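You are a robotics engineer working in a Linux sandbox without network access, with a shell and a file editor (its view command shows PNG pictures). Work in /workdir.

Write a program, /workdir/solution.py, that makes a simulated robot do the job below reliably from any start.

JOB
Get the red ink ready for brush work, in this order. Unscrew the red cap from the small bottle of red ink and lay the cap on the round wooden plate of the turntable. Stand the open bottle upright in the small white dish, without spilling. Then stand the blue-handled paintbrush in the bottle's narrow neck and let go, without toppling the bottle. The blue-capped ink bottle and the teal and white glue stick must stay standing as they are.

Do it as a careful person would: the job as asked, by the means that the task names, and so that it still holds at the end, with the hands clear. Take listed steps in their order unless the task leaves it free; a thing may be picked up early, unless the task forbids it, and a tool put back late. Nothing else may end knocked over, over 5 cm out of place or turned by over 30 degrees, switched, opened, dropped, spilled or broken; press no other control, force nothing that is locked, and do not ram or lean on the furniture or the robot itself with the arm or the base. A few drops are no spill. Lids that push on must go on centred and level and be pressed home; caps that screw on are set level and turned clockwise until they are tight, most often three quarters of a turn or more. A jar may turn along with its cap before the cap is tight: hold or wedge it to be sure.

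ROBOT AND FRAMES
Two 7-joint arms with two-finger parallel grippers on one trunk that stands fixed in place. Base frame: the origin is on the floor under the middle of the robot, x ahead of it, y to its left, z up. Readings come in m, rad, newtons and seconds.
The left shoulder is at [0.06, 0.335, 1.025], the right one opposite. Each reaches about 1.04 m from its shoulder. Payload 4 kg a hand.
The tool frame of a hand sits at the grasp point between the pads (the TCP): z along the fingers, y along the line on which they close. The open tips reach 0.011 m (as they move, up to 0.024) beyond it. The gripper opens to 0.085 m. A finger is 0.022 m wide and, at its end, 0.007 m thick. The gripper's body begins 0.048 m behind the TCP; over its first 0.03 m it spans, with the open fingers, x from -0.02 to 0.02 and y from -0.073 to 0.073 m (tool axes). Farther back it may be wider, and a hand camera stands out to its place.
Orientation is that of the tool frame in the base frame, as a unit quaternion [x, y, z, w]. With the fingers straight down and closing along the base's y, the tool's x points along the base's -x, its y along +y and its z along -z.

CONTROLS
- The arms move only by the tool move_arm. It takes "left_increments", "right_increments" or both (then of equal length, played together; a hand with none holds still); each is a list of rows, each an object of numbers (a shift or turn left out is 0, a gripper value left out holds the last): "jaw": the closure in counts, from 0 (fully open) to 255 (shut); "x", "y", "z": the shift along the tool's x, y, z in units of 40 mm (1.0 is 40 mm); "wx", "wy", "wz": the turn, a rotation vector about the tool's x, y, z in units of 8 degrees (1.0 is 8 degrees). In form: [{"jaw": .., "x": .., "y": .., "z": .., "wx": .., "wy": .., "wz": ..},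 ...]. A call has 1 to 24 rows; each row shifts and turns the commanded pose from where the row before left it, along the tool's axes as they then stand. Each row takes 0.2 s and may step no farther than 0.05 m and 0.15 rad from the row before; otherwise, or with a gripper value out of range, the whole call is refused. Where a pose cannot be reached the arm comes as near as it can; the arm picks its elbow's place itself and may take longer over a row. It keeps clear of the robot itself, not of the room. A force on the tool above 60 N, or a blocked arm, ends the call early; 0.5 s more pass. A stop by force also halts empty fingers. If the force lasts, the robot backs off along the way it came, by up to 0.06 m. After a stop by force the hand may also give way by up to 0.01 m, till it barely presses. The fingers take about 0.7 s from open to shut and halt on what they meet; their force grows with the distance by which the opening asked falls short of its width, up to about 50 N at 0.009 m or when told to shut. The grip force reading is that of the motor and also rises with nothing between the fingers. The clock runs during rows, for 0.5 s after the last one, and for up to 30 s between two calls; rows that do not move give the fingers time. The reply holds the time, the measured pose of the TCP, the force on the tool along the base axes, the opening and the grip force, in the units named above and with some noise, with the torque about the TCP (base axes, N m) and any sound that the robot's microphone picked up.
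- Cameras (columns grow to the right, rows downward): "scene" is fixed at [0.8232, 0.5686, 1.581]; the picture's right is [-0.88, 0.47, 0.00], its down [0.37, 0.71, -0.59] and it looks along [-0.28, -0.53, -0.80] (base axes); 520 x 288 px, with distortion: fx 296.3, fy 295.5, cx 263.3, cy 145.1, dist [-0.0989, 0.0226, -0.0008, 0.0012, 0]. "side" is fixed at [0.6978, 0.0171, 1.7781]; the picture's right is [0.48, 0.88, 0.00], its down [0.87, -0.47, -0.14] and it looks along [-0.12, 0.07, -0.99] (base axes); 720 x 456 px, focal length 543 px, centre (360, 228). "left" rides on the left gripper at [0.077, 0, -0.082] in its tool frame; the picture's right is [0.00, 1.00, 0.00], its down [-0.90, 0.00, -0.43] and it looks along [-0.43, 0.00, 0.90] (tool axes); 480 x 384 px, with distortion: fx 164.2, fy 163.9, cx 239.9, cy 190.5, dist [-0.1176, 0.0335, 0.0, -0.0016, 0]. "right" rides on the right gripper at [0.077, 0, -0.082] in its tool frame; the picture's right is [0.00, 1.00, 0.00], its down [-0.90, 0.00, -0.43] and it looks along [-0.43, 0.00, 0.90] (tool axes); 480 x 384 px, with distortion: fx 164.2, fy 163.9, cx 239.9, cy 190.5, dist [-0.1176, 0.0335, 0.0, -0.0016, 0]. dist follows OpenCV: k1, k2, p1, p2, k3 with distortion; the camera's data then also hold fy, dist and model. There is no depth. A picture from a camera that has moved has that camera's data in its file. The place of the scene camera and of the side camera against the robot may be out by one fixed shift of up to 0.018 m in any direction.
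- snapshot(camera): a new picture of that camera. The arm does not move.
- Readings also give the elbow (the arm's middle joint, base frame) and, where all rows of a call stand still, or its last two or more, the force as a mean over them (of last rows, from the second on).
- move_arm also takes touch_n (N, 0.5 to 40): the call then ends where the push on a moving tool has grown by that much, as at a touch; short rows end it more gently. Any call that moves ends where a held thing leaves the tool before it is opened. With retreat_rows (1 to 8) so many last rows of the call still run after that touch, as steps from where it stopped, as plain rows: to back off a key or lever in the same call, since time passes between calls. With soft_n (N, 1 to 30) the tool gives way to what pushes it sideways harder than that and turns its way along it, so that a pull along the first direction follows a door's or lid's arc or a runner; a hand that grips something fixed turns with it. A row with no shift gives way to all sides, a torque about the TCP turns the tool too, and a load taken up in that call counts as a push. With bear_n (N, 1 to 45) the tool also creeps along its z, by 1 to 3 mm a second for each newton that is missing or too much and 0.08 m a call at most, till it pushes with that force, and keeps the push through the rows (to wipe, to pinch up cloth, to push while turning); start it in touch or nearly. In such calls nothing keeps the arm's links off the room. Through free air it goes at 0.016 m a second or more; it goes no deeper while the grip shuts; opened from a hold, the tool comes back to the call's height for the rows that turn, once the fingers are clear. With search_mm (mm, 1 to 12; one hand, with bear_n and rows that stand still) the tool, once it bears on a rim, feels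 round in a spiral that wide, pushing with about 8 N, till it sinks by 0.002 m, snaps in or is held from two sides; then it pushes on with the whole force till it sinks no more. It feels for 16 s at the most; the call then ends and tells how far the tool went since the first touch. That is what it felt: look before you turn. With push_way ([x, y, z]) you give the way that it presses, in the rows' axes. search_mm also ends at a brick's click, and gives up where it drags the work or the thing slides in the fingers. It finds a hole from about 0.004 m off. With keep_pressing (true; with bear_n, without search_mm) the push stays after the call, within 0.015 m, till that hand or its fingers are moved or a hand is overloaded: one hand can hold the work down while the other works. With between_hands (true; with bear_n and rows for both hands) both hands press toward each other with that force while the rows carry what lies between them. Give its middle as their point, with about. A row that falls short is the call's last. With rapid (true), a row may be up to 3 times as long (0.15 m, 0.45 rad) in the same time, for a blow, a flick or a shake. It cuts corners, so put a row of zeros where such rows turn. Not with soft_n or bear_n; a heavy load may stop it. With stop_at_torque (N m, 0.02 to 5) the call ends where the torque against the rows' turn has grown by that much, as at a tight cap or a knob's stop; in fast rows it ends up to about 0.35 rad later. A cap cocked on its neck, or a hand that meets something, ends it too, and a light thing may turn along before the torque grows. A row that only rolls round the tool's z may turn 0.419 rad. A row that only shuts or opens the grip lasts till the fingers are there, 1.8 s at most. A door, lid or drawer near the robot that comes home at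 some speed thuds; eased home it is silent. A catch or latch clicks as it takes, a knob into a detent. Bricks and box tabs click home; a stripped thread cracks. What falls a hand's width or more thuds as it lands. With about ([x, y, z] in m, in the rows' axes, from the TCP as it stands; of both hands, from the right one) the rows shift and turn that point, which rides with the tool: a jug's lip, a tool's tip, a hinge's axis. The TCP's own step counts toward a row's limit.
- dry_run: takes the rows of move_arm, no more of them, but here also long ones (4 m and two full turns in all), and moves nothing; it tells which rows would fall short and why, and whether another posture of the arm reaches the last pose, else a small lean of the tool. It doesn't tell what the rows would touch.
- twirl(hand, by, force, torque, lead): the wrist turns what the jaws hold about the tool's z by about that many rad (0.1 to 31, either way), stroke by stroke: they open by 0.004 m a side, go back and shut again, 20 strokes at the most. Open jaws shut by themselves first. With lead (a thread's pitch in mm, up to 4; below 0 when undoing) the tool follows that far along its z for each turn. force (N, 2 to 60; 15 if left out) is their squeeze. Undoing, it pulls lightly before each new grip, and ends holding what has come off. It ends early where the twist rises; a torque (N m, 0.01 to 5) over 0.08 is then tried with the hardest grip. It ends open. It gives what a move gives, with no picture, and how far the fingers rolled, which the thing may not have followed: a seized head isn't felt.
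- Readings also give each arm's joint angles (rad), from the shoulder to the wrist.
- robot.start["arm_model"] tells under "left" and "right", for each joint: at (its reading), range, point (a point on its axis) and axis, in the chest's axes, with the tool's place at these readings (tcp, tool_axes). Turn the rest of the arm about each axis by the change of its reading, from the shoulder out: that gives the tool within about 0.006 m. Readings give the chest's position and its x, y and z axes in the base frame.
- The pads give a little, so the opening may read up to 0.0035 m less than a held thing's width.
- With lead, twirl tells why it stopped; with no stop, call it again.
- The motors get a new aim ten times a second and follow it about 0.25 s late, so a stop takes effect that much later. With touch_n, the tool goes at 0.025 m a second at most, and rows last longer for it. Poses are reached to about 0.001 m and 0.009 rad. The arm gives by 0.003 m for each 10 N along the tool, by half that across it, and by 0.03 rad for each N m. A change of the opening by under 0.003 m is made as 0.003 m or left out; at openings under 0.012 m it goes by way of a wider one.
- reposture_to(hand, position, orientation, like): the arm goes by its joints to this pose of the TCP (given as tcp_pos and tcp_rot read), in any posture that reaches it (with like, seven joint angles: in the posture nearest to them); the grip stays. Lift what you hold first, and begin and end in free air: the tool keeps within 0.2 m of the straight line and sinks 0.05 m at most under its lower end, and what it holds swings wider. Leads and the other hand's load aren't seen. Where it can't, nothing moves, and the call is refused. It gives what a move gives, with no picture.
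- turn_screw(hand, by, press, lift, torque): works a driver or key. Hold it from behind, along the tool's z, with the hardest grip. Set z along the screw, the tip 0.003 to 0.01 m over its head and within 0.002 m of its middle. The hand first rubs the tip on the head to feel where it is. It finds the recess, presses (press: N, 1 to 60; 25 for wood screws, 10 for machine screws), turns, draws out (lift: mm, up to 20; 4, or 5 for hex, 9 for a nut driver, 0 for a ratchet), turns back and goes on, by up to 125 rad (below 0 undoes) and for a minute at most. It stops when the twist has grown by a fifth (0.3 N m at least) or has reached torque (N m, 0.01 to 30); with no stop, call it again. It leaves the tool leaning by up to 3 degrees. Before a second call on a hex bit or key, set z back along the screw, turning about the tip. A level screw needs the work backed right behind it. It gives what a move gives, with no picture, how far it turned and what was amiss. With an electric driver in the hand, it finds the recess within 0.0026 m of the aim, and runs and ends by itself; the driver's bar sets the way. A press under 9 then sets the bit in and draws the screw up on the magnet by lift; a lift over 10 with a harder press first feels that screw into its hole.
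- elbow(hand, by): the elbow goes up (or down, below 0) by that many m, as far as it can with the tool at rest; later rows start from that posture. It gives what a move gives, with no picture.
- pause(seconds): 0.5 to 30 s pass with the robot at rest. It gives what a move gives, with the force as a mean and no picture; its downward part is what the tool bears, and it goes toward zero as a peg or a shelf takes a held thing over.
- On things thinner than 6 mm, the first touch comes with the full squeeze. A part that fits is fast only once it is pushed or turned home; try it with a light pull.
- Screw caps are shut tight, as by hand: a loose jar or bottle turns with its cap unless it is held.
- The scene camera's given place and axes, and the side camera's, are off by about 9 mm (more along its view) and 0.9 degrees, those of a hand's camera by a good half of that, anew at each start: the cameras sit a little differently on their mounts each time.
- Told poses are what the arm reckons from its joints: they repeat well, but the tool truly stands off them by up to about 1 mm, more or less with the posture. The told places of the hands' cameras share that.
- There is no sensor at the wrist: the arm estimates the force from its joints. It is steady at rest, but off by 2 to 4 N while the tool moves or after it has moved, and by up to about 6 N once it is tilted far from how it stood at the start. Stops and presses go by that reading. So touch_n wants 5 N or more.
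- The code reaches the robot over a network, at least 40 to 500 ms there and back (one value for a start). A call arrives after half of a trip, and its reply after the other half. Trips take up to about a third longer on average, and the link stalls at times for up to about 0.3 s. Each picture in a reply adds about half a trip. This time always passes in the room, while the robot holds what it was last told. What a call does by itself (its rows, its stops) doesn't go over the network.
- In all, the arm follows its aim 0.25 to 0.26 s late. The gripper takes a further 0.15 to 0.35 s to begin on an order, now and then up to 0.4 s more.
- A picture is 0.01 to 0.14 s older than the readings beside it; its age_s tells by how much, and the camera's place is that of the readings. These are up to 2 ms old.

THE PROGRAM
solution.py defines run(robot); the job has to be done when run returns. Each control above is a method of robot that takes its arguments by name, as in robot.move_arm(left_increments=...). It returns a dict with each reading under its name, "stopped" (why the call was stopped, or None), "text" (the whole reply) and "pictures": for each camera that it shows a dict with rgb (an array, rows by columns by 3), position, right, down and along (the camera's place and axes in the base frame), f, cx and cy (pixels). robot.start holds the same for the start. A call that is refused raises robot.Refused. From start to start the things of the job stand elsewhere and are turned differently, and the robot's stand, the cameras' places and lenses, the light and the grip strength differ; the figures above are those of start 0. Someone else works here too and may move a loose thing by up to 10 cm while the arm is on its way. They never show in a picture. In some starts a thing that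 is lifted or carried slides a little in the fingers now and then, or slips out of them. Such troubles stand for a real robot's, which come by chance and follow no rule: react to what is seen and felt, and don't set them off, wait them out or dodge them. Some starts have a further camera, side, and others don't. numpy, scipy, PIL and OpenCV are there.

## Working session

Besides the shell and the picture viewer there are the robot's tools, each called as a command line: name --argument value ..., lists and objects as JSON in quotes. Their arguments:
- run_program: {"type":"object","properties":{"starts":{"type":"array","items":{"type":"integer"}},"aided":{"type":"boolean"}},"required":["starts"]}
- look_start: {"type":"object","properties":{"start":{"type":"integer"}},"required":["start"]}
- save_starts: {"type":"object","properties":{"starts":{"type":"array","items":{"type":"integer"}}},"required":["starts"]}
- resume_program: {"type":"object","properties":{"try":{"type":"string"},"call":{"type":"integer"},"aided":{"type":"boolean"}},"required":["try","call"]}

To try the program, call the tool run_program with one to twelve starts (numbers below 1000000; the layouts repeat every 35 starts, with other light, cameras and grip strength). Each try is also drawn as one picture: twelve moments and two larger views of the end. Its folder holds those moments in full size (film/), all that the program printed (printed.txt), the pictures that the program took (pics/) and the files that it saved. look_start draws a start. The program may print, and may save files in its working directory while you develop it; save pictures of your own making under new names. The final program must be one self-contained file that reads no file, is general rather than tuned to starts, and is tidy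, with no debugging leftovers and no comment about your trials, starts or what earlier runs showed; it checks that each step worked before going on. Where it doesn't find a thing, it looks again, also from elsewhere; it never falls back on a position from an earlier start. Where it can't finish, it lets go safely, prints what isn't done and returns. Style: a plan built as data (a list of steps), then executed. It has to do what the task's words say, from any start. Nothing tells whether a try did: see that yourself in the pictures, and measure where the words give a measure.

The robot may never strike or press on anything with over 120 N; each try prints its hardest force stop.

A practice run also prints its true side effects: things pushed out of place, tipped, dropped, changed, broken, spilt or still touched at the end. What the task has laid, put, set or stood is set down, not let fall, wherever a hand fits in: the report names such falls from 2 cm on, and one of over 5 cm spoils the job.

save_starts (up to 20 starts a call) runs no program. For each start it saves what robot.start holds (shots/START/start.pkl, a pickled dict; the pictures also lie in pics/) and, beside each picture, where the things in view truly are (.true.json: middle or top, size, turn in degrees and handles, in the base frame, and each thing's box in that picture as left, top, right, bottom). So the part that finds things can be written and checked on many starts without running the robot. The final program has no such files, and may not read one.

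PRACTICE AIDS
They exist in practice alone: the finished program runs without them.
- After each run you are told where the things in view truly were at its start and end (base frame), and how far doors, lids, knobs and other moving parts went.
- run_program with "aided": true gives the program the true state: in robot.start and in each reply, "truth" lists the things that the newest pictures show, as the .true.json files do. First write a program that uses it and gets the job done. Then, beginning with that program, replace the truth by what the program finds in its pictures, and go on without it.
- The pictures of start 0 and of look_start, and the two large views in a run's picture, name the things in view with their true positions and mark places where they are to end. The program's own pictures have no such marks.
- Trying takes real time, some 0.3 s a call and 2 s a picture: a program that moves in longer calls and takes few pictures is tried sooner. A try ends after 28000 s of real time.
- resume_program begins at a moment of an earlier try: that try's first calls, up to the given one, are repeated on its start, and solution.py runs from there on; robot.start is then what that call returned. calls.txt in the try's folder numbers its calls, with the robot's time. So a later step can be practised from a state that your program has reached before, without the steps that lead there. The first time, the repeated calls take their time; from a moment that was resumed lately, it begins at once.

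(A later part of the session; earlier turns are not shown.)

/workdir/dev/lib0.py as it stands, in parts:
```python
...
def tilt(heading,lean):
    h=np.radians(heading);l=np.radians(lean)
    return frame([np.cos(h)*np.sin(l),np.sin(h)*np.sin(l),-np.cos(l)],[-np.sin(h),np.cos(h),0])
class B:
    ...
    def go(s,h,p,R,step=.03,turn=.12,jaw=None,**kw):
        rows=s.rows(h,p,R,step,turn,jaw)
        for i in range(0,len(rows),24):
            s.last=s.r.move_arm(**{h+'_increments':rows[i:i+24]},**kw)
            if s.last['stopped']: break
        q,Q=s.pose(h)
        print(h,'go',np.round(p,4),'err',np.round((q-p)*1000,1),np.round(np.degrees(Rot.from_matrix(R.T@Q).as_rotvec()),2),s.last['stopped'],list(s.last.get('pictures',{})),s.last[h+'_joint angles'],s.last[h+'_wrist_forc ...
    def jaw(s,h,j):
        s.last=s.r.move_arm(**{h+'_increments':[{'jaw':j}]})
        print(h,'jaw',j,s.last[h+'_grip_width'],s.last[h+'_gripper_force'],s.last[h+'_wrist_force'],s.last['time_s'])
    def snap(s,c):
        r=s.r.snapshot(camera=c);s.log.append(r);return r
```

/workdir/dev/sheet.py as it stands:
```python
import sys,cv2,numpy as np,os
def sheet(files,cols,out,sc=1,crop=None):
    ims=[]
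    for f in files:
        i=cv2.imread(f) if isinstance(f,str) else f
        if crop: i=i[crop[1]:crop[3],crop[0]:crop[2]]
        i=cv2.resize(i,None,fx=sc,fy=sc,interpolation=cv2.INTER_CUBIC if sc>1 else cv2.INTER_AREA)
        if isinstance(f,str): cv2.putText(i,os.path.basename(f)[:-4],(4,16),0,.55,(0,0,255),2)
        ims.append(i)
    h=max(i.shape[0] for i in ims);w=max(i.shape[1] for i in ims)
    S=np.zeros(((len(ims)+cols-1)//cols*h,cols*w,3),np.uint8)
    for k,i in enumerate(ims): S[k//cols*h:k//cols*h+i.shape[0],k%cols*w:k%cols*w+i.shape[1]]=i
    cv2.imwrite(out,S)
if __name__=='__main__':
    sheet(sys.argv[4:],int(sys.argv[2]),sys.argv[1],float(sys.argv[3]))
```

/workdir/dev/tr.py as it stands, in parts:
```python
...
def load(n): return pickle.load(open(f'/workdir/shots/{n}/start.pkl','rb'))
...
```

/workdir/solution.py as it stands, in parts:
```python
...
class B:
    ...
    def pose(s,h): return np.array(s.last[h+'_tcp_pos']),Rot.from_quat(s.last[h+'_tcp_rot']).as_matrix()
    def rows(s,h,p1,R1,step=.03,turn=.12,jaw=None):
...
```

```bash
cd /workdir; cat > dev/cam.py <<'E'
import numpy as np,cv2
def project(p,X):
    X=np.asarray(X,float);d=X-p['position'];z=d@p['along'];x=d@p['right']/z;y=d@p['down']/z
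    k1,k2,p1,p2,k3=p.get('dist',np.zeros(5));r2=x*x+y*y;g=1+k1*r2+k2*r2*r2+k3*r2**3
    u=x*g+2*p1*x*y+p2*(r2+2*x*x);v=y*g+p1*(r2+2*y*y)+2*p2*x*y
    return np.stack([p['f']*u+p['cx'],p.get('fy',p['f'])*v+p['cy']],-1)
def rect(p,o,a,b,us,vs):
    U,V=np.meshgrid(us,vs);X=o+U[...,None]*a+V[...,None]*b;m=project(p,X).astype(np.float32)
    return cv2.remap(p['rgb'],m[...,0],m[...,1],cv2.INTER_CUBIC)
E
python3 - <<'E'
import sys; sys.path.insert(0,'dev')
from cam import *; import pickle; from sheet import sheet
L=pickle.load(open('runs/006_start0/prof.pkl','rb'));ims=[]
for k,(p,(t,R),w) in enumerate(L):
    if k in(2,3):continue
    us=np.arange(-.25,.04,.0004);vs=np.arange(-.12,.12,.0004)
    im=rect(p,t,R[:,2],R[:,0] if k<3 else R[:,1],us,vs)[...,::-1]
    im=(255*(im/255.)**.55).astype(np.uint8).copy()
    for u in np.arange(-240,40,20):
        x=int((u/1000+.25)/.0004);cv2.line(im,(x,0),(x,600),(0,255,0),1) if u%40==0 else 0;cv2.putText(im,str(u),(x,12),0,.4,(0,0,255))
    for v in np.arange(-120,120,20):
        y=int((v/1000+.12)/.0004);cv2.line(im,(0,y),(730,y),(0,255,0),1) if v%40==0 else 0;cv2.putText(im,str(v),(0,y),0,.4,(0,0,255))
    ims.append(im)
sheet(ims,2,'dev/a.png')
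E
```

```text
(no output)
```

View /workdir/dev/a.png

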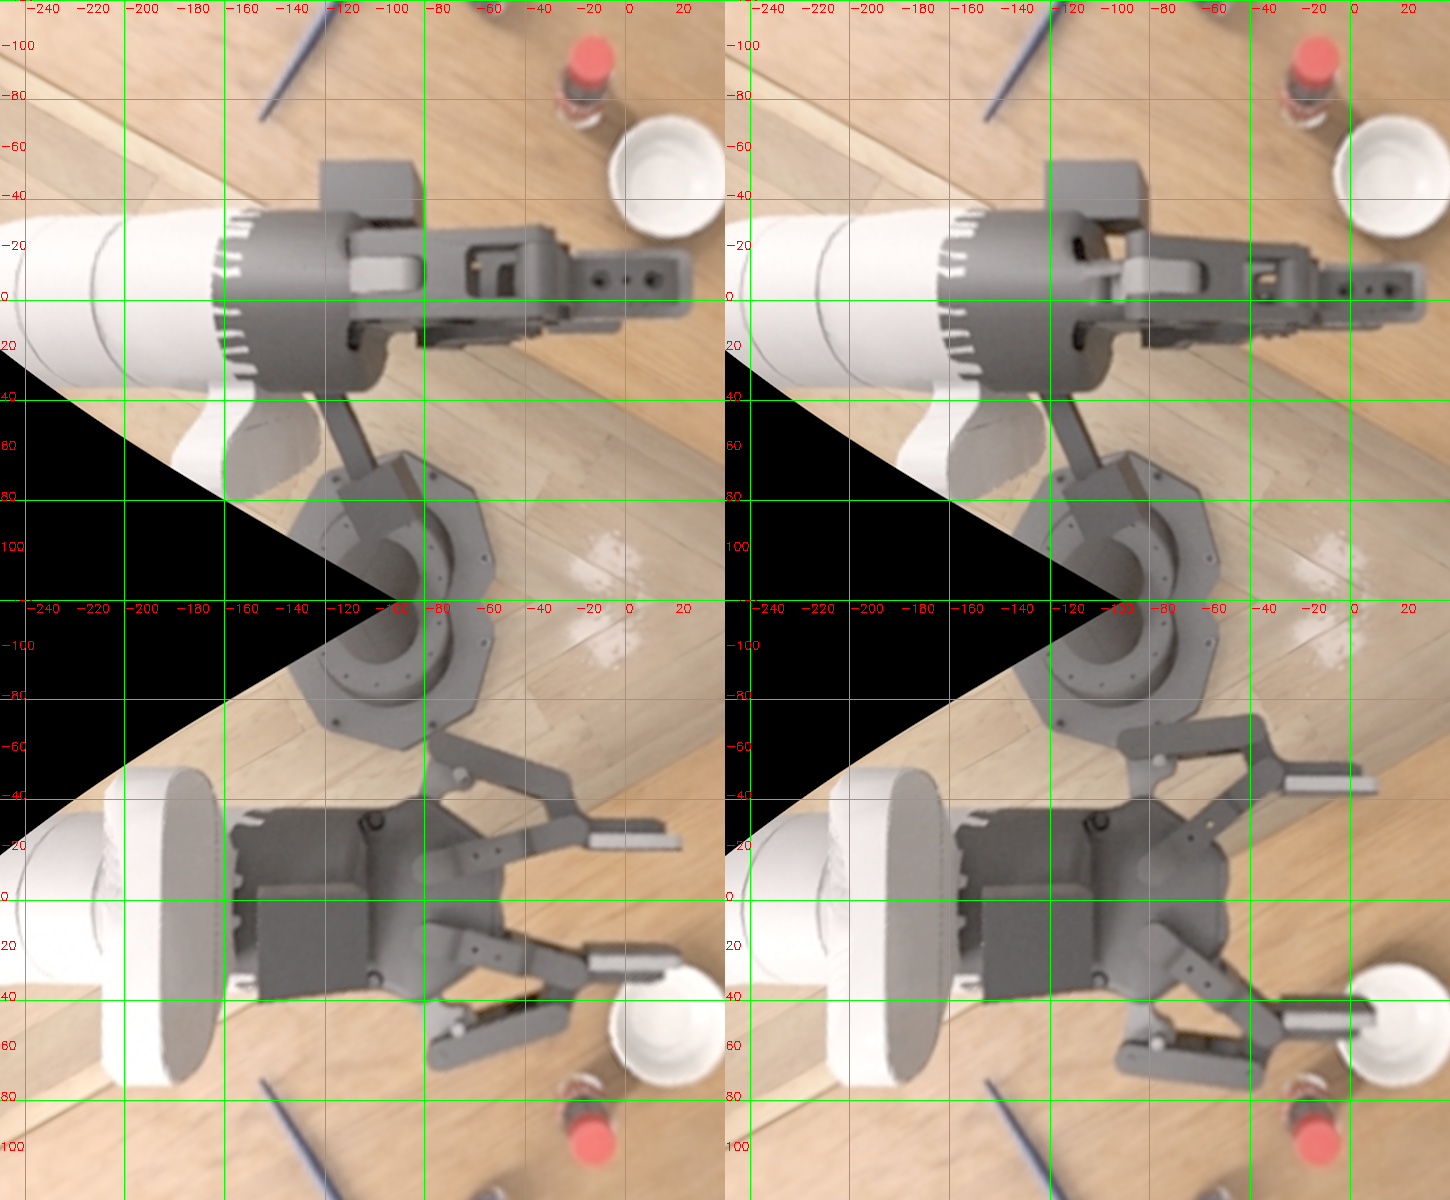

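```bash
cd /workdir; cat dev/lib0.py > solution.py; cat >> solution.py <<'E'
F=np.diag([-1.,-1,1])
def tr(b,names=('ink bottle','ink bottle cap')):
    for t in b.last.get('truth',[]):
        if t['name'] in names and t['centre'][1]>-.15: print('   T',{k:t[k] for k in t if k in('name','centre','yaw','tilt')})
def rep(b,h,p,R,like=None):
    b.last=b.r.reposture_to(hand=h,position=list(map(float,p)),orientation=list(map(float,Rot.from_matrix(R).as_quat())),**({'like':like} if like else {}))
    print('rep',b.last[h+'_tcp_pos'],b.last[h+'_joint angles'],b.last['time_s'])
def run(robot):
    b=B(robot)
    Rl=tilt(50,0)@F
    Rr=tilt(50,66)@F;z=Rr[:,2];g=np.array([.601,-.07,.771])-.011*z
    rep(b,'right',g-.08*z+[0,0,.08],Rr,[-0.146,1.315,-0.41,2.099,0.707,-1.193,0.475])
    b.go('right',g-.06*z,Rr,jaw=50)
    b.go('right',g,Rr,step=.015)
    b.jaw('right',255);tr(b)
    b.go('left',[.601,-.07,.82],Rl,step=.015,jaw=100);b.snap('right')
    for i in range(8):
        b.last=robot.twirl(hand='left',by=-1.5,force=40,torque=2,lead=-3)
        print([l for l in b.last['text'].split('\n') if not l.startswith(('chest','right_j','right_el','left_el'))],b.last['stopped']);b.snap('right');tr(b)
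        if b.last['left_grip_width']<.034:break
E
```

```text
(no output)
```

```bash
cd /workdir; sed -n 24,32p runs/004_start0/calls.txt
```

```text
24 32.2 s move_arm
25 33.3 s move_arm
26 36.5 s move_arm
27 36.5 s snapshot
28 42.9 s reposture_to
29 44.1 s move_arm
30 44.2 s snapshot
31 44.3 s snapshot
32 45.9 s move_arm
```

resume_program --try "004_start0" --call 26 --aided true

```text
start 0: the program ran to its end; ended at 98 s after 12 calls; force stops 0; side effects: ink red is still touched; picture: runs/007_start0/film.png
truly, at the start (base frame, m): ink bottle middle [0.72, -0.05, 0.778], turned -90.0 degrees; turntable top [0.65, 0.33, 0.795], turned -90.0 degrees; mixing dish middle [0.69, 0.041, 0.765], turned 109.0 degrees; ink brush middle [0.67, -0.26, 0.755], turned -90.0 degrees; ink bottle middle [0.76, -0.16, 0.778], turned -90.0 degrees; glue stick middle [0.775, 0.354, 0.798], turned -82.0 degrees; ink bottle cap middle [0.72, -0.05, 0.803], turned -90.0 degrees; ink bottle cap middle [0.76, -0.16, 0.803], turned -90.0 degrees; turntable plate middle [0.65, 0.33, 0.788], turned to -0.0 degrees (shut 0.0, open 360.0); model turntable middle [0.65, 0.33, 0.765], turned -90.0 degrees
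truly, at the end (base frame, m): ink bottle middle [0.613, -0.082, 0.779], turned -88.0 degrees; turntable top [0.65, 0.33, 0.795], turned -90.0 degrees; mixing dish middle [0.69, 0.041, 0.765], turned 109.0 degrees; ink brush middle [0.67, -0.26, 0.755], turned -90.0 degrees; ink bottle middle [0.76, -0.16, 0.778], turned -90.0 degrees; glue stick middle [0.775, 0.354, 0.798], turned -82.0 degrees; ink bottle cap middle [0.614, -0.082, 0.804], turned -9.0 degrees; ink bottle cap middle [0.76, -0.16, 0.803], turned -90.0 degrees; graphite pencil middle [0.966, -0.073, 0.754], turned -2.0 degrees; dip pen middle [0.965, -0.127, 0.754], turned 95.0 degrees; ink brush middle [0.975, -0.184, 0.754], turned -95.0 degrees; ruler middle [0.96, -0.255, 0.751], turned 2.0 degrees; turntable plate middle [0.65, 0.33, 0.788], turned to -0.0 degrees (shut 0.0, open 360.0); model turntable middle [0.65, 0.33, 0.765], turned -90.0 degrees
truly, parts that move: turntable plate turns from 0 (shut) to 360 (open) degrees: -0 at the start, -0 to -0 on the way, -0 at the end
-0.95]', 'left_grip_width: 0.0471', 'left_gripper_force: 0.2', 'left_joint angles: [0.915, 1.14, 0.84, 0.883, -0.773, 1.342, -2.635]', 'right_tcp_pos: [0.6, -0.0853, 0.7758]', 'right_tcp_rot: [0.763, 0.347, 0.485, -0.247]', 'right_wrist_force: [12.2, -8.2, 3.5]', 'right_mean force: [9.93, -7.51, 3.44]', 'right_ft_torque: [0.66, 1.26, 0.98]', 'right_grip_width: 0.0407', 'right_gripper_force: 49.7', 'fingers rolled: -1.501', 'strokes: 2'] None
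   T {'name': 'ink bottle', 'centre': [0.606, -0.078, 0.779], 'yaw': -89.0, 'tilt': 2}
   T {'name': 'ink bottle cap', 'centre': [0.606, -0.078, 0.804], 'yaw': -9.0, 'tilt': 2}
['time_s: 94.6', 'left_tcp_pos: [0.5858, -0.064, 0.8554]', 'left_tcp_rot: [0.208, 0.978, -0.017, 0.014]', 'left_wrist_force: [-4.8, 1.4, 1.6]', 'left_ft_torque: [-0.09, -0.2, -0.36]', 'left_grip_width: 0.0851', 'left_gripper_force: 0.0', 'left_joint angles: [0.972, 1.091, 0.963, 0.949, -0.86, 1.396, -2.95]', 'right_tcp_pos: [0.6072, -0.0888, 0.7767]', 'right_tcp_rot: [0.765, 0.344, 0.477, -0.262]', 'right_wrist_force: [4.2, -2.5, 0.0]', 'right_ft_torque: [0.35, 0.25, 0.55]', 'right_grip_width: 0.0407', 'right_gripper_force: 49.8', 'stopped: the force on the tool changed by as much as was asked; the commanded pose is now the measured one', 'fingers rolled: 0.0', 'strokes: 0'] the force on the tool changed by as much as was asked; the commanded pose is now the measured one
   T {'name': 'ink bottle', 'centre': [0.613, -0.081, 0.779], 'yaw': -88.0, 'tilt': 4}
   T {'name': 'ink bottle cap', 'centre': [0.615, -0.082, 0.804], 'yaw': -9.0, 'tilt': 4}
['time_s: 97.6', 'left_tcp_pos: [0.5852, -0.0625, 0.8549]', 'left_tcp_rot: [0.205, 0.978, -0.018, 0.015]', 'left_wrist_force: [-0.5, -1.0, 0.3]', 'left_mean force: [-0.55, -1.04, 0.36]', 'left_ft_torque: [0.15, 0.01, -0.14]', 'left_grip_width: 0.0', 'left_gripper_force: 39.5', 'left_joint angles: [0.976, 1.087, 0.963, 0.963, -0.86, 1.389, -2.948]', 'right_tcp_pos: [0.6066, -0.089, 0.7766]', 'right_tcp_rot: [0.765, 0.345, 0.479, -0.257]', 'right_wrist_force: [0.8, -1.3, -0.9]', 'right_mean force: [0.65, -1.27, -0.9]', 'right_ft_torque: [0.11, -0.29, 0.24]', 'right_grip_width: 0.0407', 'right_gripper_force: 49.8', 'fingers rolled: 0.0', 'strokes: 0', 'stopped: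 the jaws are shut, and hold nothing'] the jaws are shut, and hold nothing
   T {'name': 'ink bottle', 'centre': [0.613, -0.082, 0.779], 'yaw': -88.0, 'tilt': 3}
   T {'name': 'ink bottle cap', 'centre': [0.614, -0.082, 0.804], 'yaw': -9.0, 'tilt': 3}
```

```bash
cd /workdir/runs/007_start0; head -18 printed.txt | cut -c1-620; cd pics;  python3 /workdir/dev/sheet.py /workdir/dev/a.png 3 1 $(ls *.png | grep  right)
```

```text
rep [0.5477, -0.134, 0.8883] [-0.532, 0.904, -0.641, 2.311, 0.778, -0.75, 0.346] 44.5
right go [ 0.5593 -0.1197  0.7999] err [-0.4  0.9 -0.5] [-0.13 -0.14  0.02] None [] [-0.398, 1.145, -0.501, 2.234, 0.738, -0.906, 0.499] [-0.2, -1.1, 1.3] 46.0
right go [ 0.5945 -0.0777  0.7755] err [ 0.5 -0.2  0.2] [0.06 0.15 0.21] None [] [-0.291, 1.216, -0.518, 2.089, 0.677, -0.873, 0.482] [0.5, -1.2, 0.0] 47.4
right jaw 255 0.0407 49.9 [0.2, -0.2, 0.4] 49.2
   T {'name': 'ink bottle', 'centre': [0.601, -0.07, 0.778], 'yaw': -90.0, 'tilt': 0}
   T {'name': 'ink bottle cap', 'centre': [0.601, -0.07, 0.803], 'yaw': -90.0, 'tilt': 0}
left go [ 0.601 -0.07   0.82 ] err [-0.2 -0.2  0.1] [-0.26  0.01 -0.05] None [] [0.929, 1.194, 0.974, 0.813, -0.888, 1.44, -1.152] [-0.9, -0.2, 0.8] 51.0
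['time_s: 59.0', 'left_tcp_pos: [0.5991, -0.0671, 0.8185]', 'left_tcp_rot: [0.386, 0.923, -0.004, 0.012]', 'left_wrist_force: [-9.0, 8.4, -1.2]', 'left_mean force: [-7.76, 6.54, -0.87]', 'left_ft_torque: [-0.33, -0.79, -0.95]', 'left_grip_width: 0.0471', 'left_gripper_force: 0.2', 'left_joint angles: [0.915, 1.14, 0.84, 0.883, -0.773, 1.342, -2.635]', 'right_tcp_pos: [0.6, -0.0853, 0.7758]', 'right_tcp_rot: [0.763, 0.347, 0.485, -0.247]', 'right_wrist_force: [12.2, -8.2, 3.5]', 'right_mean force: [9.93, -7.51, 3.44]', 'right_ft_torque: [0.66, 1.26, 0.98]', 'right_grip_width: 0.0407', 'right_gripper_force: 49.7', 
   T {'name': 'ink bottle', 'centre': [0.606, -0.078, 0.779], 'yaw': -89.0, 'tilt': 2}
   T {'name': 'ink bottle cap', 'centre': [0.606, -0.078, 0.804], 'yaw': -9.0, 'tilt': 2}
['time_s: 94.6', 'left_tcp_pos: [0.5858, -0.064, 0.8554]', 'left_tcp_rot: [0.208, 0.978, -0.017, 0.014]', 'left_wrist_force: [-4.8, 1.4, 1.6]', 'left_ft_torque: [-0.09, -0.2, -0.36]', 'left_grip_width: 0.0851', 'left_gripper_force: 0.0', 'left_joint angles: [0.972, 1.091, 0.963, 0.949, -0.86, 1.396, -2.95]', 'right_tcp_pos: [0.6072, -0.0888, 0.7767]', 'right_tcp_rot: [0.765, 0.344, 0.477, -0.262]', 'right_wrist_force: [4.2, -2.5, 0.0]', 'right_ft_torque: [0.35, 0.25, 0.55]', 'right_grip_width: 0.0407', 'right_gripper_force: 49.8', 'stopped: the force on the tool changed by as much as was asked; the commanded pose
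   T {'name': 'ink bottle', 'centre': [0.613, -0.081, 0.779], 'yaw': -88.0, 'tilt': 4}
   T {'name': 'ink bottle cap', 'centre': [0.615, -0.082, 0.804], 'yaw': -9.0, 'tilt': 4}
['time_s: 97.6', 'left_tcp_pos: [0.5852, -0.0625, 0.8549]', 'left_tcp_rot: [0.205, 0.978, -0.018, 0.015]', 'left_wrist_force: [-0.5, -1.0, 0.3]', 'left_mean force: [-0.55, -1.04, 0.36]', 'left_ft_torque: [0.15, 0.01, -0.14]', 'left_grip_width: 0.0', 'left_gripper_force: 39.5', 'left_joint angles: [0.976, 1.087, 0.963, 0.963, -0.86, 1.389, -2.948]', 'right_tcp_pos: [0.6066, -0.089, 0.7766]', 'right_tcp_rot: [0.765, 0.345, 0.479, -0.257]', 'right_wrist_force: [0.8, -1.3, -0.9]', 'right_mean force: [0.65, -1.27, -0.9]', 'right_ft_torque: [0.11, -0.29, 0.24]', 'right_grip_width: 0.0407', 'right_gripper_force: 49.8', 
   T {'name': 'ink bottle', 'centre': [0.613, -0.082, 0.779], 'yaw': -88.0, 'tilt': 3}
   T {'name': 'ink bottle cap', 'centre': [0.614, -0.082, 0.804], 'yaw': -9.0, 'tilt': 3}
```

View /workdir/dev/a.png

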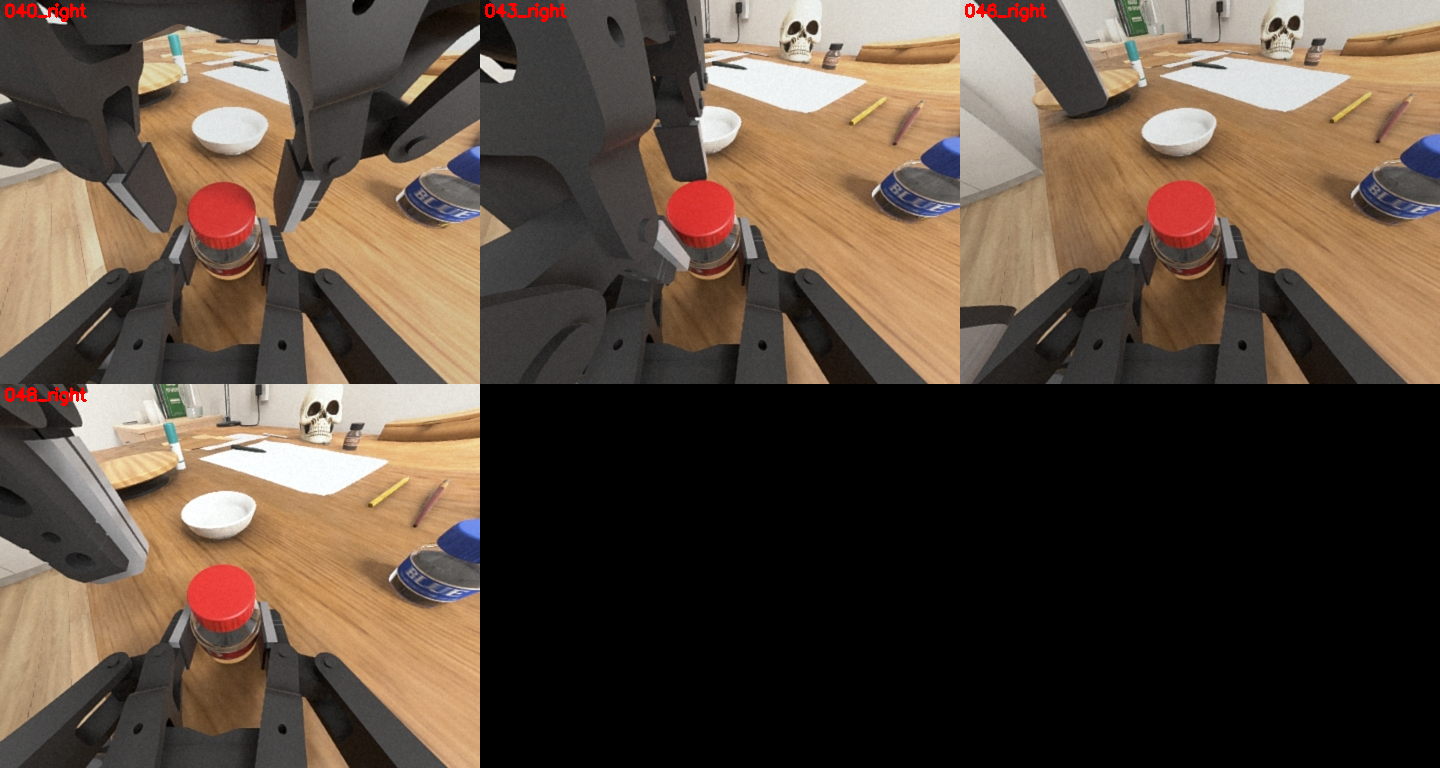

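```bash
cd /workdir; python3 - <<'E'
s=open('solution.py').read()
s=s[:s.index('def run(robot)')]+'''
def run(robot):
    b=B(robot)
    def mv(rows,**kw):
        b.last=robot.move_arm(left_increments=rows,**kw);L=b.last
        print('  ',rows[0],len(rows),L['left_tcp_pos'],L['left_joint angles'][6],L['left_wrist_force'],L['left_ft_torque'][2],L['left_grip_width'],'R',L['right_tcp_pos'],L['right_wrist_force'],L['stopped'],L['time_s'],[l for l in L['text'].split('\\n') if 'sound' in l or 'heard' in l])
    mv([{'wz':30/8/2}]*2)
    for i in range(9):
        mv([{'jaw':255}])
        mv([{'wz':-60/8/6,'z':-.5/6/40}]*6);tr(b)
        z0=b.last['left_tcp_pos'][2]
        mv([{'z':-1/40}]*3+[{'z':0}]*2);tr(b)
        if i%2==0:b.snap('right')
        mv([{'z':1/40}]*3)
        mv([{'jaw':135}])
        mv([{'wz':60/8/4}]*4)
'''
open('solution.py','w').write(s)
E
tail -12 runs/007_start0/calls.txt
```

```text
27 44.5 s reposture_to
28 46.0 s move_arm
29 47.4 s move_arm
30 49.2 s move_arm
31 51.0 s move_arm
32 51.0 s snapshot
33 59.0 s twirl
34 59.1 s snapshot
35 94.6 s twirl
36 94.7 s snapshot
37 97.6 s twirl
38 97.7 s snapshot
```

resume_program --try "007_start0" --call 31 --aided true

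```text
start 0: the program ran to its end; ended at 127 s after 60 calls; force stops 0; side effects: ink red is still touched; picture: runs/008_start0/film.png
truly, at the start (base frame, m): ink bottle middle [0.72, -0.05, 0.778], turned -90.0 degrees; turntable top [0.65, 0.33, 0.795], turned -90.0 degrees; mixing dish middle [0.69, 0.041, 0.765], turned 109.0 degrees; ink brush middle [0.67, -0.26, 0.755], turned -90.0 degrees; ink bottle middle [0.76, -0.16, 0.778], turned -90.0 degrees; glue stick middle [0.775, 0.354, 0.798], turned -82.0 degrees; ink bottle cap middle [0.72, -0.05, 0.803], turned -90.0 degrees; ink bottle cap middle [0.76, -0.16, 0.803], turned -90.0 degrees; turntable plate middle [0.65, 0.33, 0.788], turned to -0.0 degrees (shut 0.0, open 360.0); model turntable middle [0.65, 0.33, 0.765], turned -90.0 degrees
truly, at the end (base frame, m): ink bottle middle [0.601, -0.07, 0.778], turned -89.0 degrees; turntable top [0.65, 0.33, 0.795], turned -90.0 degrees; mixing dish middle [0.69, 0.041, 0.765], turned 109.0 degrees; ink brush middle [0.67, -0.26, 0.755], turned -90.0 degrees; ink bottle middle [0.76, -0.16, 0.778], turned -90.0 degrees; glue stick middle [0.775, 0.354, 0.798], turned -82.0 degrees; ink bottle cap middle [0.601, -0.07, 0.806], turned 90.0 degrees; ink bottle cap middle [0.76, -0.16, 0.803], turned -90.0 degrees; graphite pencil middle [0.966, -0.073, 0.754], turned -2.0 degrees; dip pen middle [0.965, -0.127, 0.754], turned 95.0 degrees; ink brush middle [0.975, -0.184, 0.754], turned -95.0 degrees; turntable plate middle [0.65, 0.33, 0.788], turned to -0.0 degrees (shut 0.0, open 360.0); ruler middle [0.96, -0.255, 0.751], turned 2.0 degrees; model turntable middle [0.65, 0.33, 0.765], turned -90.0 degrees
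truly, parts that move: turntable plate turns from 0 (shut) to 360 (open) degrees: -0 at the start, -0 to -0 on the way, -0 at the end
4 0.0405 R [0.5946, -0.0783, 0.7759] [0.4, -2.5, 0.1] None 109.6 []
   {'jaw': 255} 1 [0.6003, -0.0707, 0.8239] -1.365 [-1.2, 0.7, 0.4] -0.05 0.0313 R [0.5946, -0.0782, 0.7759] [0.4, -2.6, 0.1] None 110.8 []
   {'wz': -1.25, 'z': -0.0020833333333333333} 6 [0.6009, -0.0706, 0.8249] -2.393 [-0.6, -3.5, 0.7] 0.02 0.0313 R [0.5946, -0.078, 0.7759] [0.5, -1.9, 0.1] None 112.5 []
   T {'name': 'ink bottle', 'centre': [0.601, -0.07, 0.778], 'yaw': -90.0, 'tilt': 0}
   T {'name': 'ink bottle cap', 'centre': [0.601, -0.07, 0.806], 'yaw': 31.0, 'tilt': 0}
   {'z': -0.025} 5 [0.6006, -0.07, 0.8284] -2.389 [-0.2, -3.5, 1.0] -0.07 0.0313 R [0.5947, -0.0781, 0.7759] [0.5, -2.2, 0.2] None 114.1 []
   T {'name': 'ink bottle', 'centre': [0.601, -0.07, 0.778], 'yaw': -90.0, 'tilt': 0}
   T {'name': 'ink bottle cap', 'centre': [0.601, -0.07, 0.81], 'yaw': 31.0, 'tilt': 0}
   {'z': 0.025} 3 [0.6007, -0.0705, 0.8247] -2.391 [-0.3, -2.8, 1.1] -0.06 0.0313 R [0.5947, -0.0781, 0.7759] [0.4, -2.3, 0.2] None 115.2 []
   {'jaw': 135} 1 [0.6007, -0.0704, 0.8247] -2.391 [-0.6, -2.6, 1.1] -0.05 0.04 R [0.5947, -0.0781, 0.7759] [0.4, -2.3, 0.2] None 116.8 []
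   {'wz': 1.875} 4 [0.6017, -0.07, 0.8247] -1.368 [-0.2, -1.5, 1.7] -0.05 0.04 R [0.5946, -0.0782, 0.7759] [0.0, -2.8, 0.7] None 118.3 []
   {'jaw': 255} 1 [0.601, -0.0708, 0.8244] -1.379 [-0.3, -0.7, 1.3] -0.07 0.0315 R [0.5948, -0.0784, 0.7759] [1.2, -3.1, 0.1] None 119.5 []
   {'wz': -1.25, 'z': -0.0020833333333333333} 6 [0.6001, -0.0703, 0.825] -2.403 [-0.9, -2.3, 0.8] -0.16 0.0315 R [0.5942, -0.0778, 0.776] [1.8, -2.7, 1.5] None 121.3 []
   T {'name': 'ink bottle', 'centre': [0.601, -0.07, 0.778], 'yaw': -90.0, 'tilt': 0}
   T {'name': 'ink bottle cap', 'centre': [0.6, -0.07, 0.807], 'yaw': 91.0, 'tilt': 0}
   {'z': -0.025} 5 [0.6004, -0.07, 0.8286] -2.398 [-0.4, -2.6, 0.1] -0.15 0.0315 R [0.5947, -0.0782, 0.776] [2.0, -2.5, 1.8] None 122.9 []
   T {'name': 'ink bottle', 'centre': [0.601, -0.07, 0.778], 'yaw': -90.0, 'tilt': 0}
   T {'name': 'ink bottle cap', 'centre': [0.601, -0.07, 0.81], 'yaw': 90.0, 'tilt': 0}
   {'z': 0.025} 3 [0.6005, -0.0702, 0.8254] -2.398 [-0.4, -1.6, 0.8] -0.19 0.0315 R [0.5945, -0.0781, 0.7759] [1.1, -1.6, 1.5] None 124.1 []
   {'jaw': 135} 1 [0.6008, -0.0701, 0.8254] -2.398 [-0.5, -1.7, 0.6] -0.17 0.0405 R [0.5946, -0.0782, 0.7759] [1.3, -1.6, 1.3] None 125.1 []
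   {'wz': 1.875} 4 [0.6005, -0.07, 0.8251] -1.375 [0.6, -0.9, 0.3] -0.05 0.0405 R [0.5946, -0.0782, 0.7759] [1.3, -2.0, 1.4] None 126.7 []
```

```bash
cd /workdir/runs/008_start0; grep -v "'jaw': 135\|'ink bottle'," printed.txt | cut -c1-200 | sed "s/'//g; s/name: ink bottle //" | head -64; cd pics;  python3 /workdir/dev/sheet.py /workdir/dev/a.png 5 2.2 $(ls *.png | grep  right); python3 -c "
import sys,glob;sys.path.insert(0,'/workdir/dev')
from sheet import sheet
sheet(sorted(glob.glob('*right.png')),5,'/workdir/dev/a.png',2,(130,130,320,310))"
```

```text
   {wz: 1.875} 2 [0.6006, -0.0695, 0.8201] -0.728 [-1.8, 0.3, -0.5] -0.1 0.0524 R [0.5946, -0.0781, 0.7759] [0.3, -1.1, -1.2] None 51.0 []
   {jaw: 255} 1 [0.6005, -0.07, 0.8202] -0.728 [-1.1, -0.2, -0.3] -0.09 0.0313 R [0.5947, -0.0782, 0.7759] [0.4, -0.3, -0.5] None 52.4 []
   {wz: -1.25, z: -0.0020833333333333333} 6 [0.6007, -0.0706, 0.8207] -1.735 [-0.4, -1.4, 1.2] -0.18 0.0313 R [0.5945, -0.0781, 0.776] [-0.3, -1.3, 0.8] None 54.1 []
   T {cap, centre: [0.601, -0.07, 0.803], yaw: -29.0, tilt: 0}
   {z: -0.025} 5 [0.6006, -0.0704, 0.8226] -1.733 [0.3, -1.4, -3.4] -0.13 0.0313 R [0.5946, -0.078, 0.7775] [-1.6, -2.8, 4.0] None 55.7 []
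   T {cap, centre: [0.601, -0.07, 0.805], yaw: -30.0, tilt: 0}
   {z: 0.025} 3 [0.6011, -0.0707, 0.8208] -1.733 [-0.7, -1.6, -0.2] -0.13 0.0313 R [0.5949, -0.0784, 0.7759] [0.5, -2.3, 0.9] None 56.9 []
   {wz: 1.875} 4 [0.601, -0.0703, 0.8212] -0.958 [-0.6, -2.5, 0.2] -0.13 0.0405 R [0.5946, -0.0782, 0.7758] [0.0, -2.4, 0.0] None 59.4 []
   {jaw: 255} 1 [0.6006, -0.0706, 0.8205] -0.955 [-0.8, -1.4, 1.2] -0.19 0.0313 R [0.5949, -0.0784, 0.7758] [0.2, -2.7, -0.3] None 60.6 []
   {wz: -1.25, z: -0.0020833333333333333} 6 [0.6008, -0.0708, 0.821] -1.925 [-0.7, 0.7, 1.1] 0.04 0.0313 R [0.5946, -0.0781, 0.7759] [-1.1, -1.9, 0.7] None 62.3 []
   T {cap, centre: [0.601, -0.07, 0.804], yaw: 31.0, tilt: 0}
   {z: -0.025} 5 [0.601, -0.0707, 0.8225] -1.923 [-0.7, 0.4, -3.5] 0.07 0.0313 R [0.5948, -0.078, 0.7777] [0.6, -0.9, 3.5] None 63.9 []
   T {cap, centre: [0.601, -0.07, 0.805], yaw: 31.0, tilt: 0}
   {z: 0.025} 3 [0.6005, -0.0708, 0.8211] -1.923 [-0.3, 0.0, -1.0] 0.08 0.0313 R [0.5943, -0.0781, 0.7757] [2.0, 1.2, 0.6] None 65.0 []
   {wz: 1.875} 4 [0.601, -0.0709, 0.8211] -1.168 [-1.5, -0.6, -0.4] 0.05 0.04 R [0.5946, -0.0783, 0.7757] [3.1, 0.9, 0.0] None 67.5 []
   {jaw: 255} 1 [0.601, -0.0704, 0.8211] -1.176 [-1.6, -0.1, -0.2] 0.01 0.0315 R [0.5948, -0.0786, 0.7757] [1.7, -1.2, 0.7] None 68.9 []
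   {wz: -1.25, z: -0.0020833333333333333} 6 [0.6005, -0.0702, 0.8216] -2.152 [0.5, -1.4, -0.2] 0.09 0.0315 R [0.5944, -0.0784, 0.7757] [0.1, -1.5, -0.7] None 70.6 []
   T {cap, centre: [0.601, -0.071, 0.804], yaw: 90.0, tilt: 0}
   {z: -0.025} 5 [0.6007, -0.07, 0.8232] -2.15 [1.1, -1.9, -4.6] 0.06 0.0315 R [0.5945, -0.0776, 0.7775] [-0.2, 0.3, 1.4] None 72.2 []
   T {cap, centre: [0.601, -0.07, 0.806], yaw: 90.0, tilt: 0}
   {z: 0.025} 3 [0.6007, -0.0706, 0.8215] -2.149 [0.2, -1.2, -1.0] 0.03 0.0315 R [0.5947, -0.0784, 0.7757] [0.7, -2.0, 0.7] None 73.4 []
   {wz: 1.875} 4 [0.6006, -0.0704, 0.8225] -1.342 [-0.8, -1.5, 0.4] -0.05 0.0405 R [0.5946, -0.078, 0.7757] [0.8, -3.7, -0.9] None 76.0 []
   {jaw: 255} 1 [0.6007, -0.0703, 0.8223] -1.342 [-0.3, -1.4, 0.8] -0.06 0.0313 R [0.5946, -0.0779, 0.7757] [0.7, -3.1, -1.2] None 77.1 []
   {wz: -1.25, z: -0.0020833333333333333} 6 [0.6007, -0.0704, 0.8228] -2.353 [0.1, -2.3, -0.3] 0.07 0.0313 R [0.5945, -0.0779, 0.7758] [-0.8, -1.1, -0.2] None 78.9 []
   T {cap, centre: [0.601, -0.07, 0.805], yaw: 151.0, tilt: 0}
   {z: -0.025} 5 [0.6006, -0.0701, 0.824] -2.351 [0.7, -2.7, -3.7] 0.1 0.0313 R [0.5946, -0.0779, 0.7767] [0.1, -0.6, 3.2] None 80.4 []
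   T {cap, centre: [0.601, -0.07, 0.806], yaw: 151.0, tilt: 0}
   {z: 0.025} 3 [0.6008, -0.0707, 0.8228] -2.349 [0.0, -2.7, 0.3] 0.06 0.0313 R [0.5948, -0.0783, 0.776] [1.3, -1.4, 1.1] None 81.6 []
   {wz: 1.875} 4 [0.6009, -0.0703, 0.8218] -1.347 [0.3, -0.7, 0.3] -0.03 0.0405 R [0.5946, -0.0783, 0.7759] [0.5, -1.3, -0.1] None 84.3 []
   {jaw: 255} 1 [0.6013, -0.07, 0.8221] -1.353 [0.2, -0.1, 0.8] -0.07 0.0313 R [0.5947, -0.0783, 0.7759] [1.9, -1.4, -0.7] None 85.5 []
   {wz: -1.25, z: -0.0020833333333333333} 6 [0.6009, -0.0702, 0.8228] -2.36 [0.5, 1.2, 1.8] -0.1 0.0313 R [0.5946, -0.0786, 0.7759] [1.4, -2.2, -0.2] None 87.2 []
   T {cap, centre: [0.601, -0.071, 0.805], yaw: -150.0, tilt: 0}
   {z: -0.025} 5 [0.6007, -0.0701, 0.8247] -2.358 [1.8, 1.1, -3.0] -0.09 0.0313 R [0.5945, -0.0783, 0.7776] [-0.9, -2.5, 1.3] None 88.8 []
   T {cap, centre: [0.601, -0.071, 0.807], yaw: -150.0, tilt: 0}
   {z: 0.025} 3 [0.601, -0.0704, 0.8229] -2.356 [0.4, 1.1, 0.8] -0.04 0.0313 R [0.5946, -0.0787, 0.7758] [-0.7, -0.5, -1.0] None 90.0 []
   {wz: 1.875} 4 [0.6008, -0.0704, 0.8228] -1.356 [-1.3, -0.9, 0.4] -0.06 0.04 R [0.5946, -0.0782, 0.7759] [0.7, -0.8, -1.4] None 92.7 []
   {jaw: 255} 1 [0.6005, -0.0706, 0.8226] -1.356 [-0.9, -0.8, 0.1] -0.06 0.0315 R [0.5948, -0.0783, 0.7759] [0.5, -1.1, -1.3] None 93.9 []
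   {wz: -1.25, z: -0.0020833333333333333} 6 [0.6005, -0.0705, 0.8236] -2.381 [-0.1, -0.6, 0.7] -0.07 0.0315 R [0.5945, -0.0783, 0.7759] [0.0, -2.6, 0.0] None 95.6 []
   T {cap, centre: [0.601, -0.07, 0.806], yaw: -89.0, tilt: 0}
   {z: -0.025} 5 [0.6002, -0.0706, 0.8263] -2.375 [-0.4, -0.5, 0.5] -0.03 0.0315 R [0.5946, -0.0783, 0.7759] [0.2, -2.9, -0.4] None 97.2 []
   T {cap, centre: [0.601, -0.07, 0.809], yaw: -90.0, tilt: 0}
   {z: 0.025} 3 [0.6008, -0.0706, 0.8237] -2.375 [-0.6, -0.3, 0.7] -0.05 0.0315 R [0.5946, -0.0783, 0.7759] [0.3, -3.0, -0.5] None 98.3 []
   {wz: 1.875} 4 [0.601, -0.0706, 0.8235] -1.356 [-0.3, -1.3, 1.8] -0.13 0.0405 R [0.5946, -0.0782, 0.7759] [0.3, -2.8, -0.5] None 100.9 []
   {jaw: 255} 1 [0.6008, -0.0706, 0.8234] -1.358 [-0.7, -1.8, 2.1] -0.15 0.0313 R [0.5946, -0.0782, 0.7759] [0.4, -2.9, -0.5] None 102.2 []
   {wz: -1.25, z: -0.0020833333333333333} 6 [0.6011, -0.0705, 0.8239] -2.377 [-0.7, -1.9, 0.6] -0.16 0.0313 R [0.5947, -0.0781, 0.7759] [0.5, -2.3, 0.0] None 104.0 []
   T {cap, centre: [0.601, -0.07, 0.806], yaw: -30.0, tilt: 0}
   {z: -0.025} 5 [0.6008, -0.0705, 0.8271] -2.374 [-1.2, -1.6, 0.0] -0.2 0.0313 R [0.5947, -0.0782, 0.7759] [0.6, -2.3, 0.2] None 105.5 []
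   T {cap, centre: [0.601, -0.07, 0.809], yaw: -30.0, tilt: 0}
   {z: 0.025} 3 [0.6008, -0.0707, 0.8245] -2.375 [-0.6, -1.8, 1.0] -0.1 0.0313 R [0.5947, -0.0782, 0.7759] [0.6, -2.3, 0.2] None 106.8 []
   {wz: 1.875} 4 [0.6005, -0.0705, 0.8238] -1.367 [-1.1, 0.6, 0.3] -0.04 0.0405 R [0.5946, -0.0783, 0.7759] [0.4, -2.5, 0.1] None 109.6 []
   {jaw: 255} 1 [0.6003, -0.0707, 0.8239] -1.365 [-1.2, 0.7, 0.4] -0.05 0.0313 R [0.5946, -0.0782, 0.7759] [0.4, -2.6, 0.1] None 110.8 []
   {wz: -1.25, z: -0.0020833333333333333} 6 [0.6009, -0.0706, 0.8249] -2.393 [-0.6, -3.5, 0.7] 0.02 0.0313 R [0.5946, -0.078, 0.7759] [0.5, -1.9, 0.1] None 112.5 []
   T {cap, centre: [0.601, -0.07, 0.806], yaw: 31.0, tilt: 0}
   {z: -0.025} 5 [0.6006, -0.07, 0.8284] -2.389 [-0.2, -3.5, 1.0] -0.07 0.0313 R [0.5947, -0.0781, 0.7759] [0.5, -2.2, 0.2] None 114.1 []
   T {cap, centre: [0.601, -0.07, 0.81], yaw: 31.0, tilt: 0}
   {z: 0.025} 3 [0.6007, -0.0705, 0.8247] -2.391 [-0.3, -2.8, 1.1] -0.06 0.0313 R [0.5947, -0.0781, 0.7759] [0.4, -2.3, 0.2] None 115.2 []
   {wz: 1.875} 4 [0.6017, -0.07, 0.8247] -1.368 [-0.2, -1.5, 1.7] -0.05 0.04 R [0.5946, -0.0782, 0.7759] [0.0, -2.8, 0.7] None 118.3 []
   {jaw: 255} 1 [0.601, -0.0708, 0.8244] -1.379 [-0.3, -0.7, 1.3] -0.07 0.0315 R [0.5948, -0.0784, 0.7759] [1.2, -3.1, 0.1] None 119.5 []
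   {wz: -1.25, z: -0.0020833333333333333} 6 [0.6001, -0.0703, 0.825] -2.403 [-0.9, -2.3, 0.8] -0.16 0.0315 R [0.5942, -0.0778, 0.776] [1.8, -2.7, 1.5] None 121.3 []
   T {cap, centre: [0.6, -0.07, 0.807], yaw: 91.0, tilt: 0}
   {z: -0.025} 5 [0.6004, -0.07, 0.8286] -2.398 [-0.4, -2.6, 0.1] -0.15 0.0315 R [0.5947, -0.0782, 0.776] [2.0, -2.5, 1.8] None 122.9 []
   T {cap, centre: [0.601, -0.07, 0.81], yaw: 90.0, tilt: 0}
   {z: 0.025} 3 [0.6005, -0.0702, 0.8254] -2.398 [-0.4, -1.6, 0.8] -0.19 0.0315 R [0.5945, -0.0781, 0.7759] [1.1, -1.6, 1.5] None 124.1 []
   {wz: 1.875} 4 [0.6005, -0.07, 0.8251] -1.375 [0.6, -0.9, 0.3] -0.05 0.0405 R [0.5946, -0.0782, 0.7759] [1.3, -2.0, 1.4] None 126.7 []
```

View /workdir/dev/a.png

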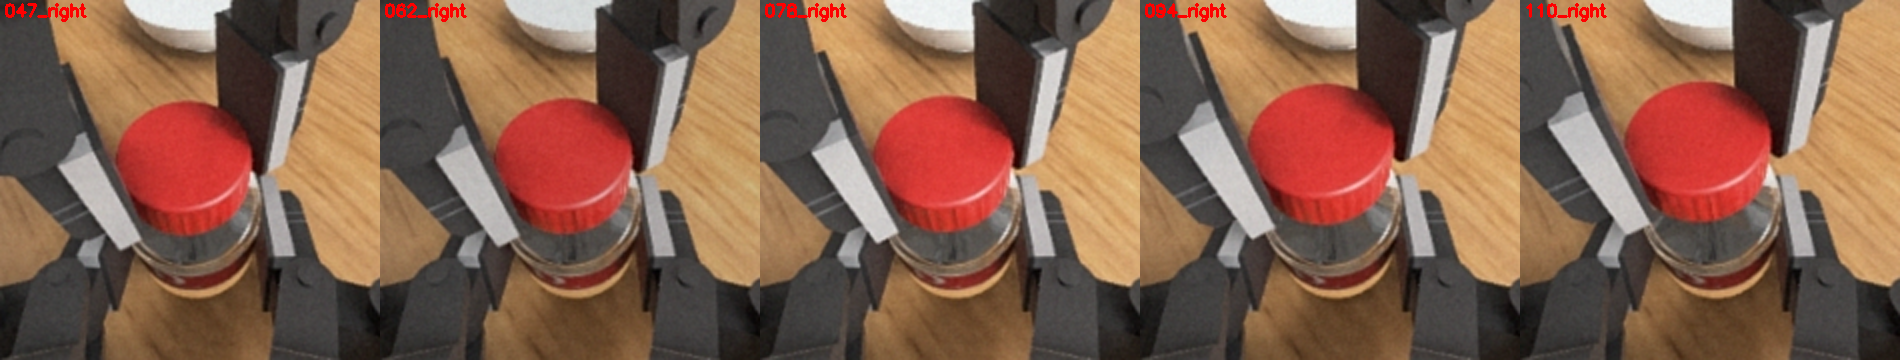

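```bash
cd /workdir; python3 - <<'E'
s=open('solution.py').read()
s=s[:s.index('def run(robot)')]+'''
def run(robot):
    b=B(robot);A=np.array
    b.jaw('left',255)
    p,R=b.pose('left');dz=p[2]-.7995
    b.go('left',p+[0,0,.05],R,step=.01);b.snap('right');b.snap('left')
    b.jaw('right',50);q,Q=b.pose('right');b.go('right',q-.07*Q[:,2],Q);b.go('right',[.55,-.22,.92],tilt(20,40)@F)
    R=tilt(0,0)@F
    b.go('left',[.62,.33,.88],R);b.snap('left')
    b.go('left',[.62,.33,.828],R);b.go('left',[.62,.33,.81],R,step=.004,touch_n=5);b.jaw('left',100);b.go('left',[.62,.33,.9],R);b.snap('left')
    R=tilt(-30,20)@F
    b.go('left',[.59,-.07,.87],R,jaw=60);b.snap('left')
    b.go('left',[.601,-.07,.75+.012+.024],R,step=.015);b.snap('left');b.jaw('left',255);tr(b)
    b.go('left',[.601,-.07,.75+.036+.042],R,step=.01);b.go('left',[.69,.041,.75+.036+.042],R,step=.015);b.snap('left');tr(b)
    b.go('left',[.69,.041,.75+.036],R,step=.004,touch_n=5);tr(b);b.jaw('left',115);tr(b);b.snap('left')
    b.go('left',[.69,.041,.87],R,step=.015);tr(b,['ink bottle','mixing dish']);b.snap('left')
    b.go('left',[.6,.2,.95],R)
    R=tilt(0,35)@F
    b.go('right',[.65,-.26,.83],R,jaw=130);b.snap('right')
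    b.go('right',[.645,-.26,.79],R);b.jaw('right',200);b.go('right',[.645,-.26,.77],R,step=.003,touch_n=5);b.snap('right')
'''
open('solution.py','w').write(s)
E
tail -2 runs/008_start0/calls.txt
```

```text
90 125.1 s move_arm
91 126.7 s move_arm
```

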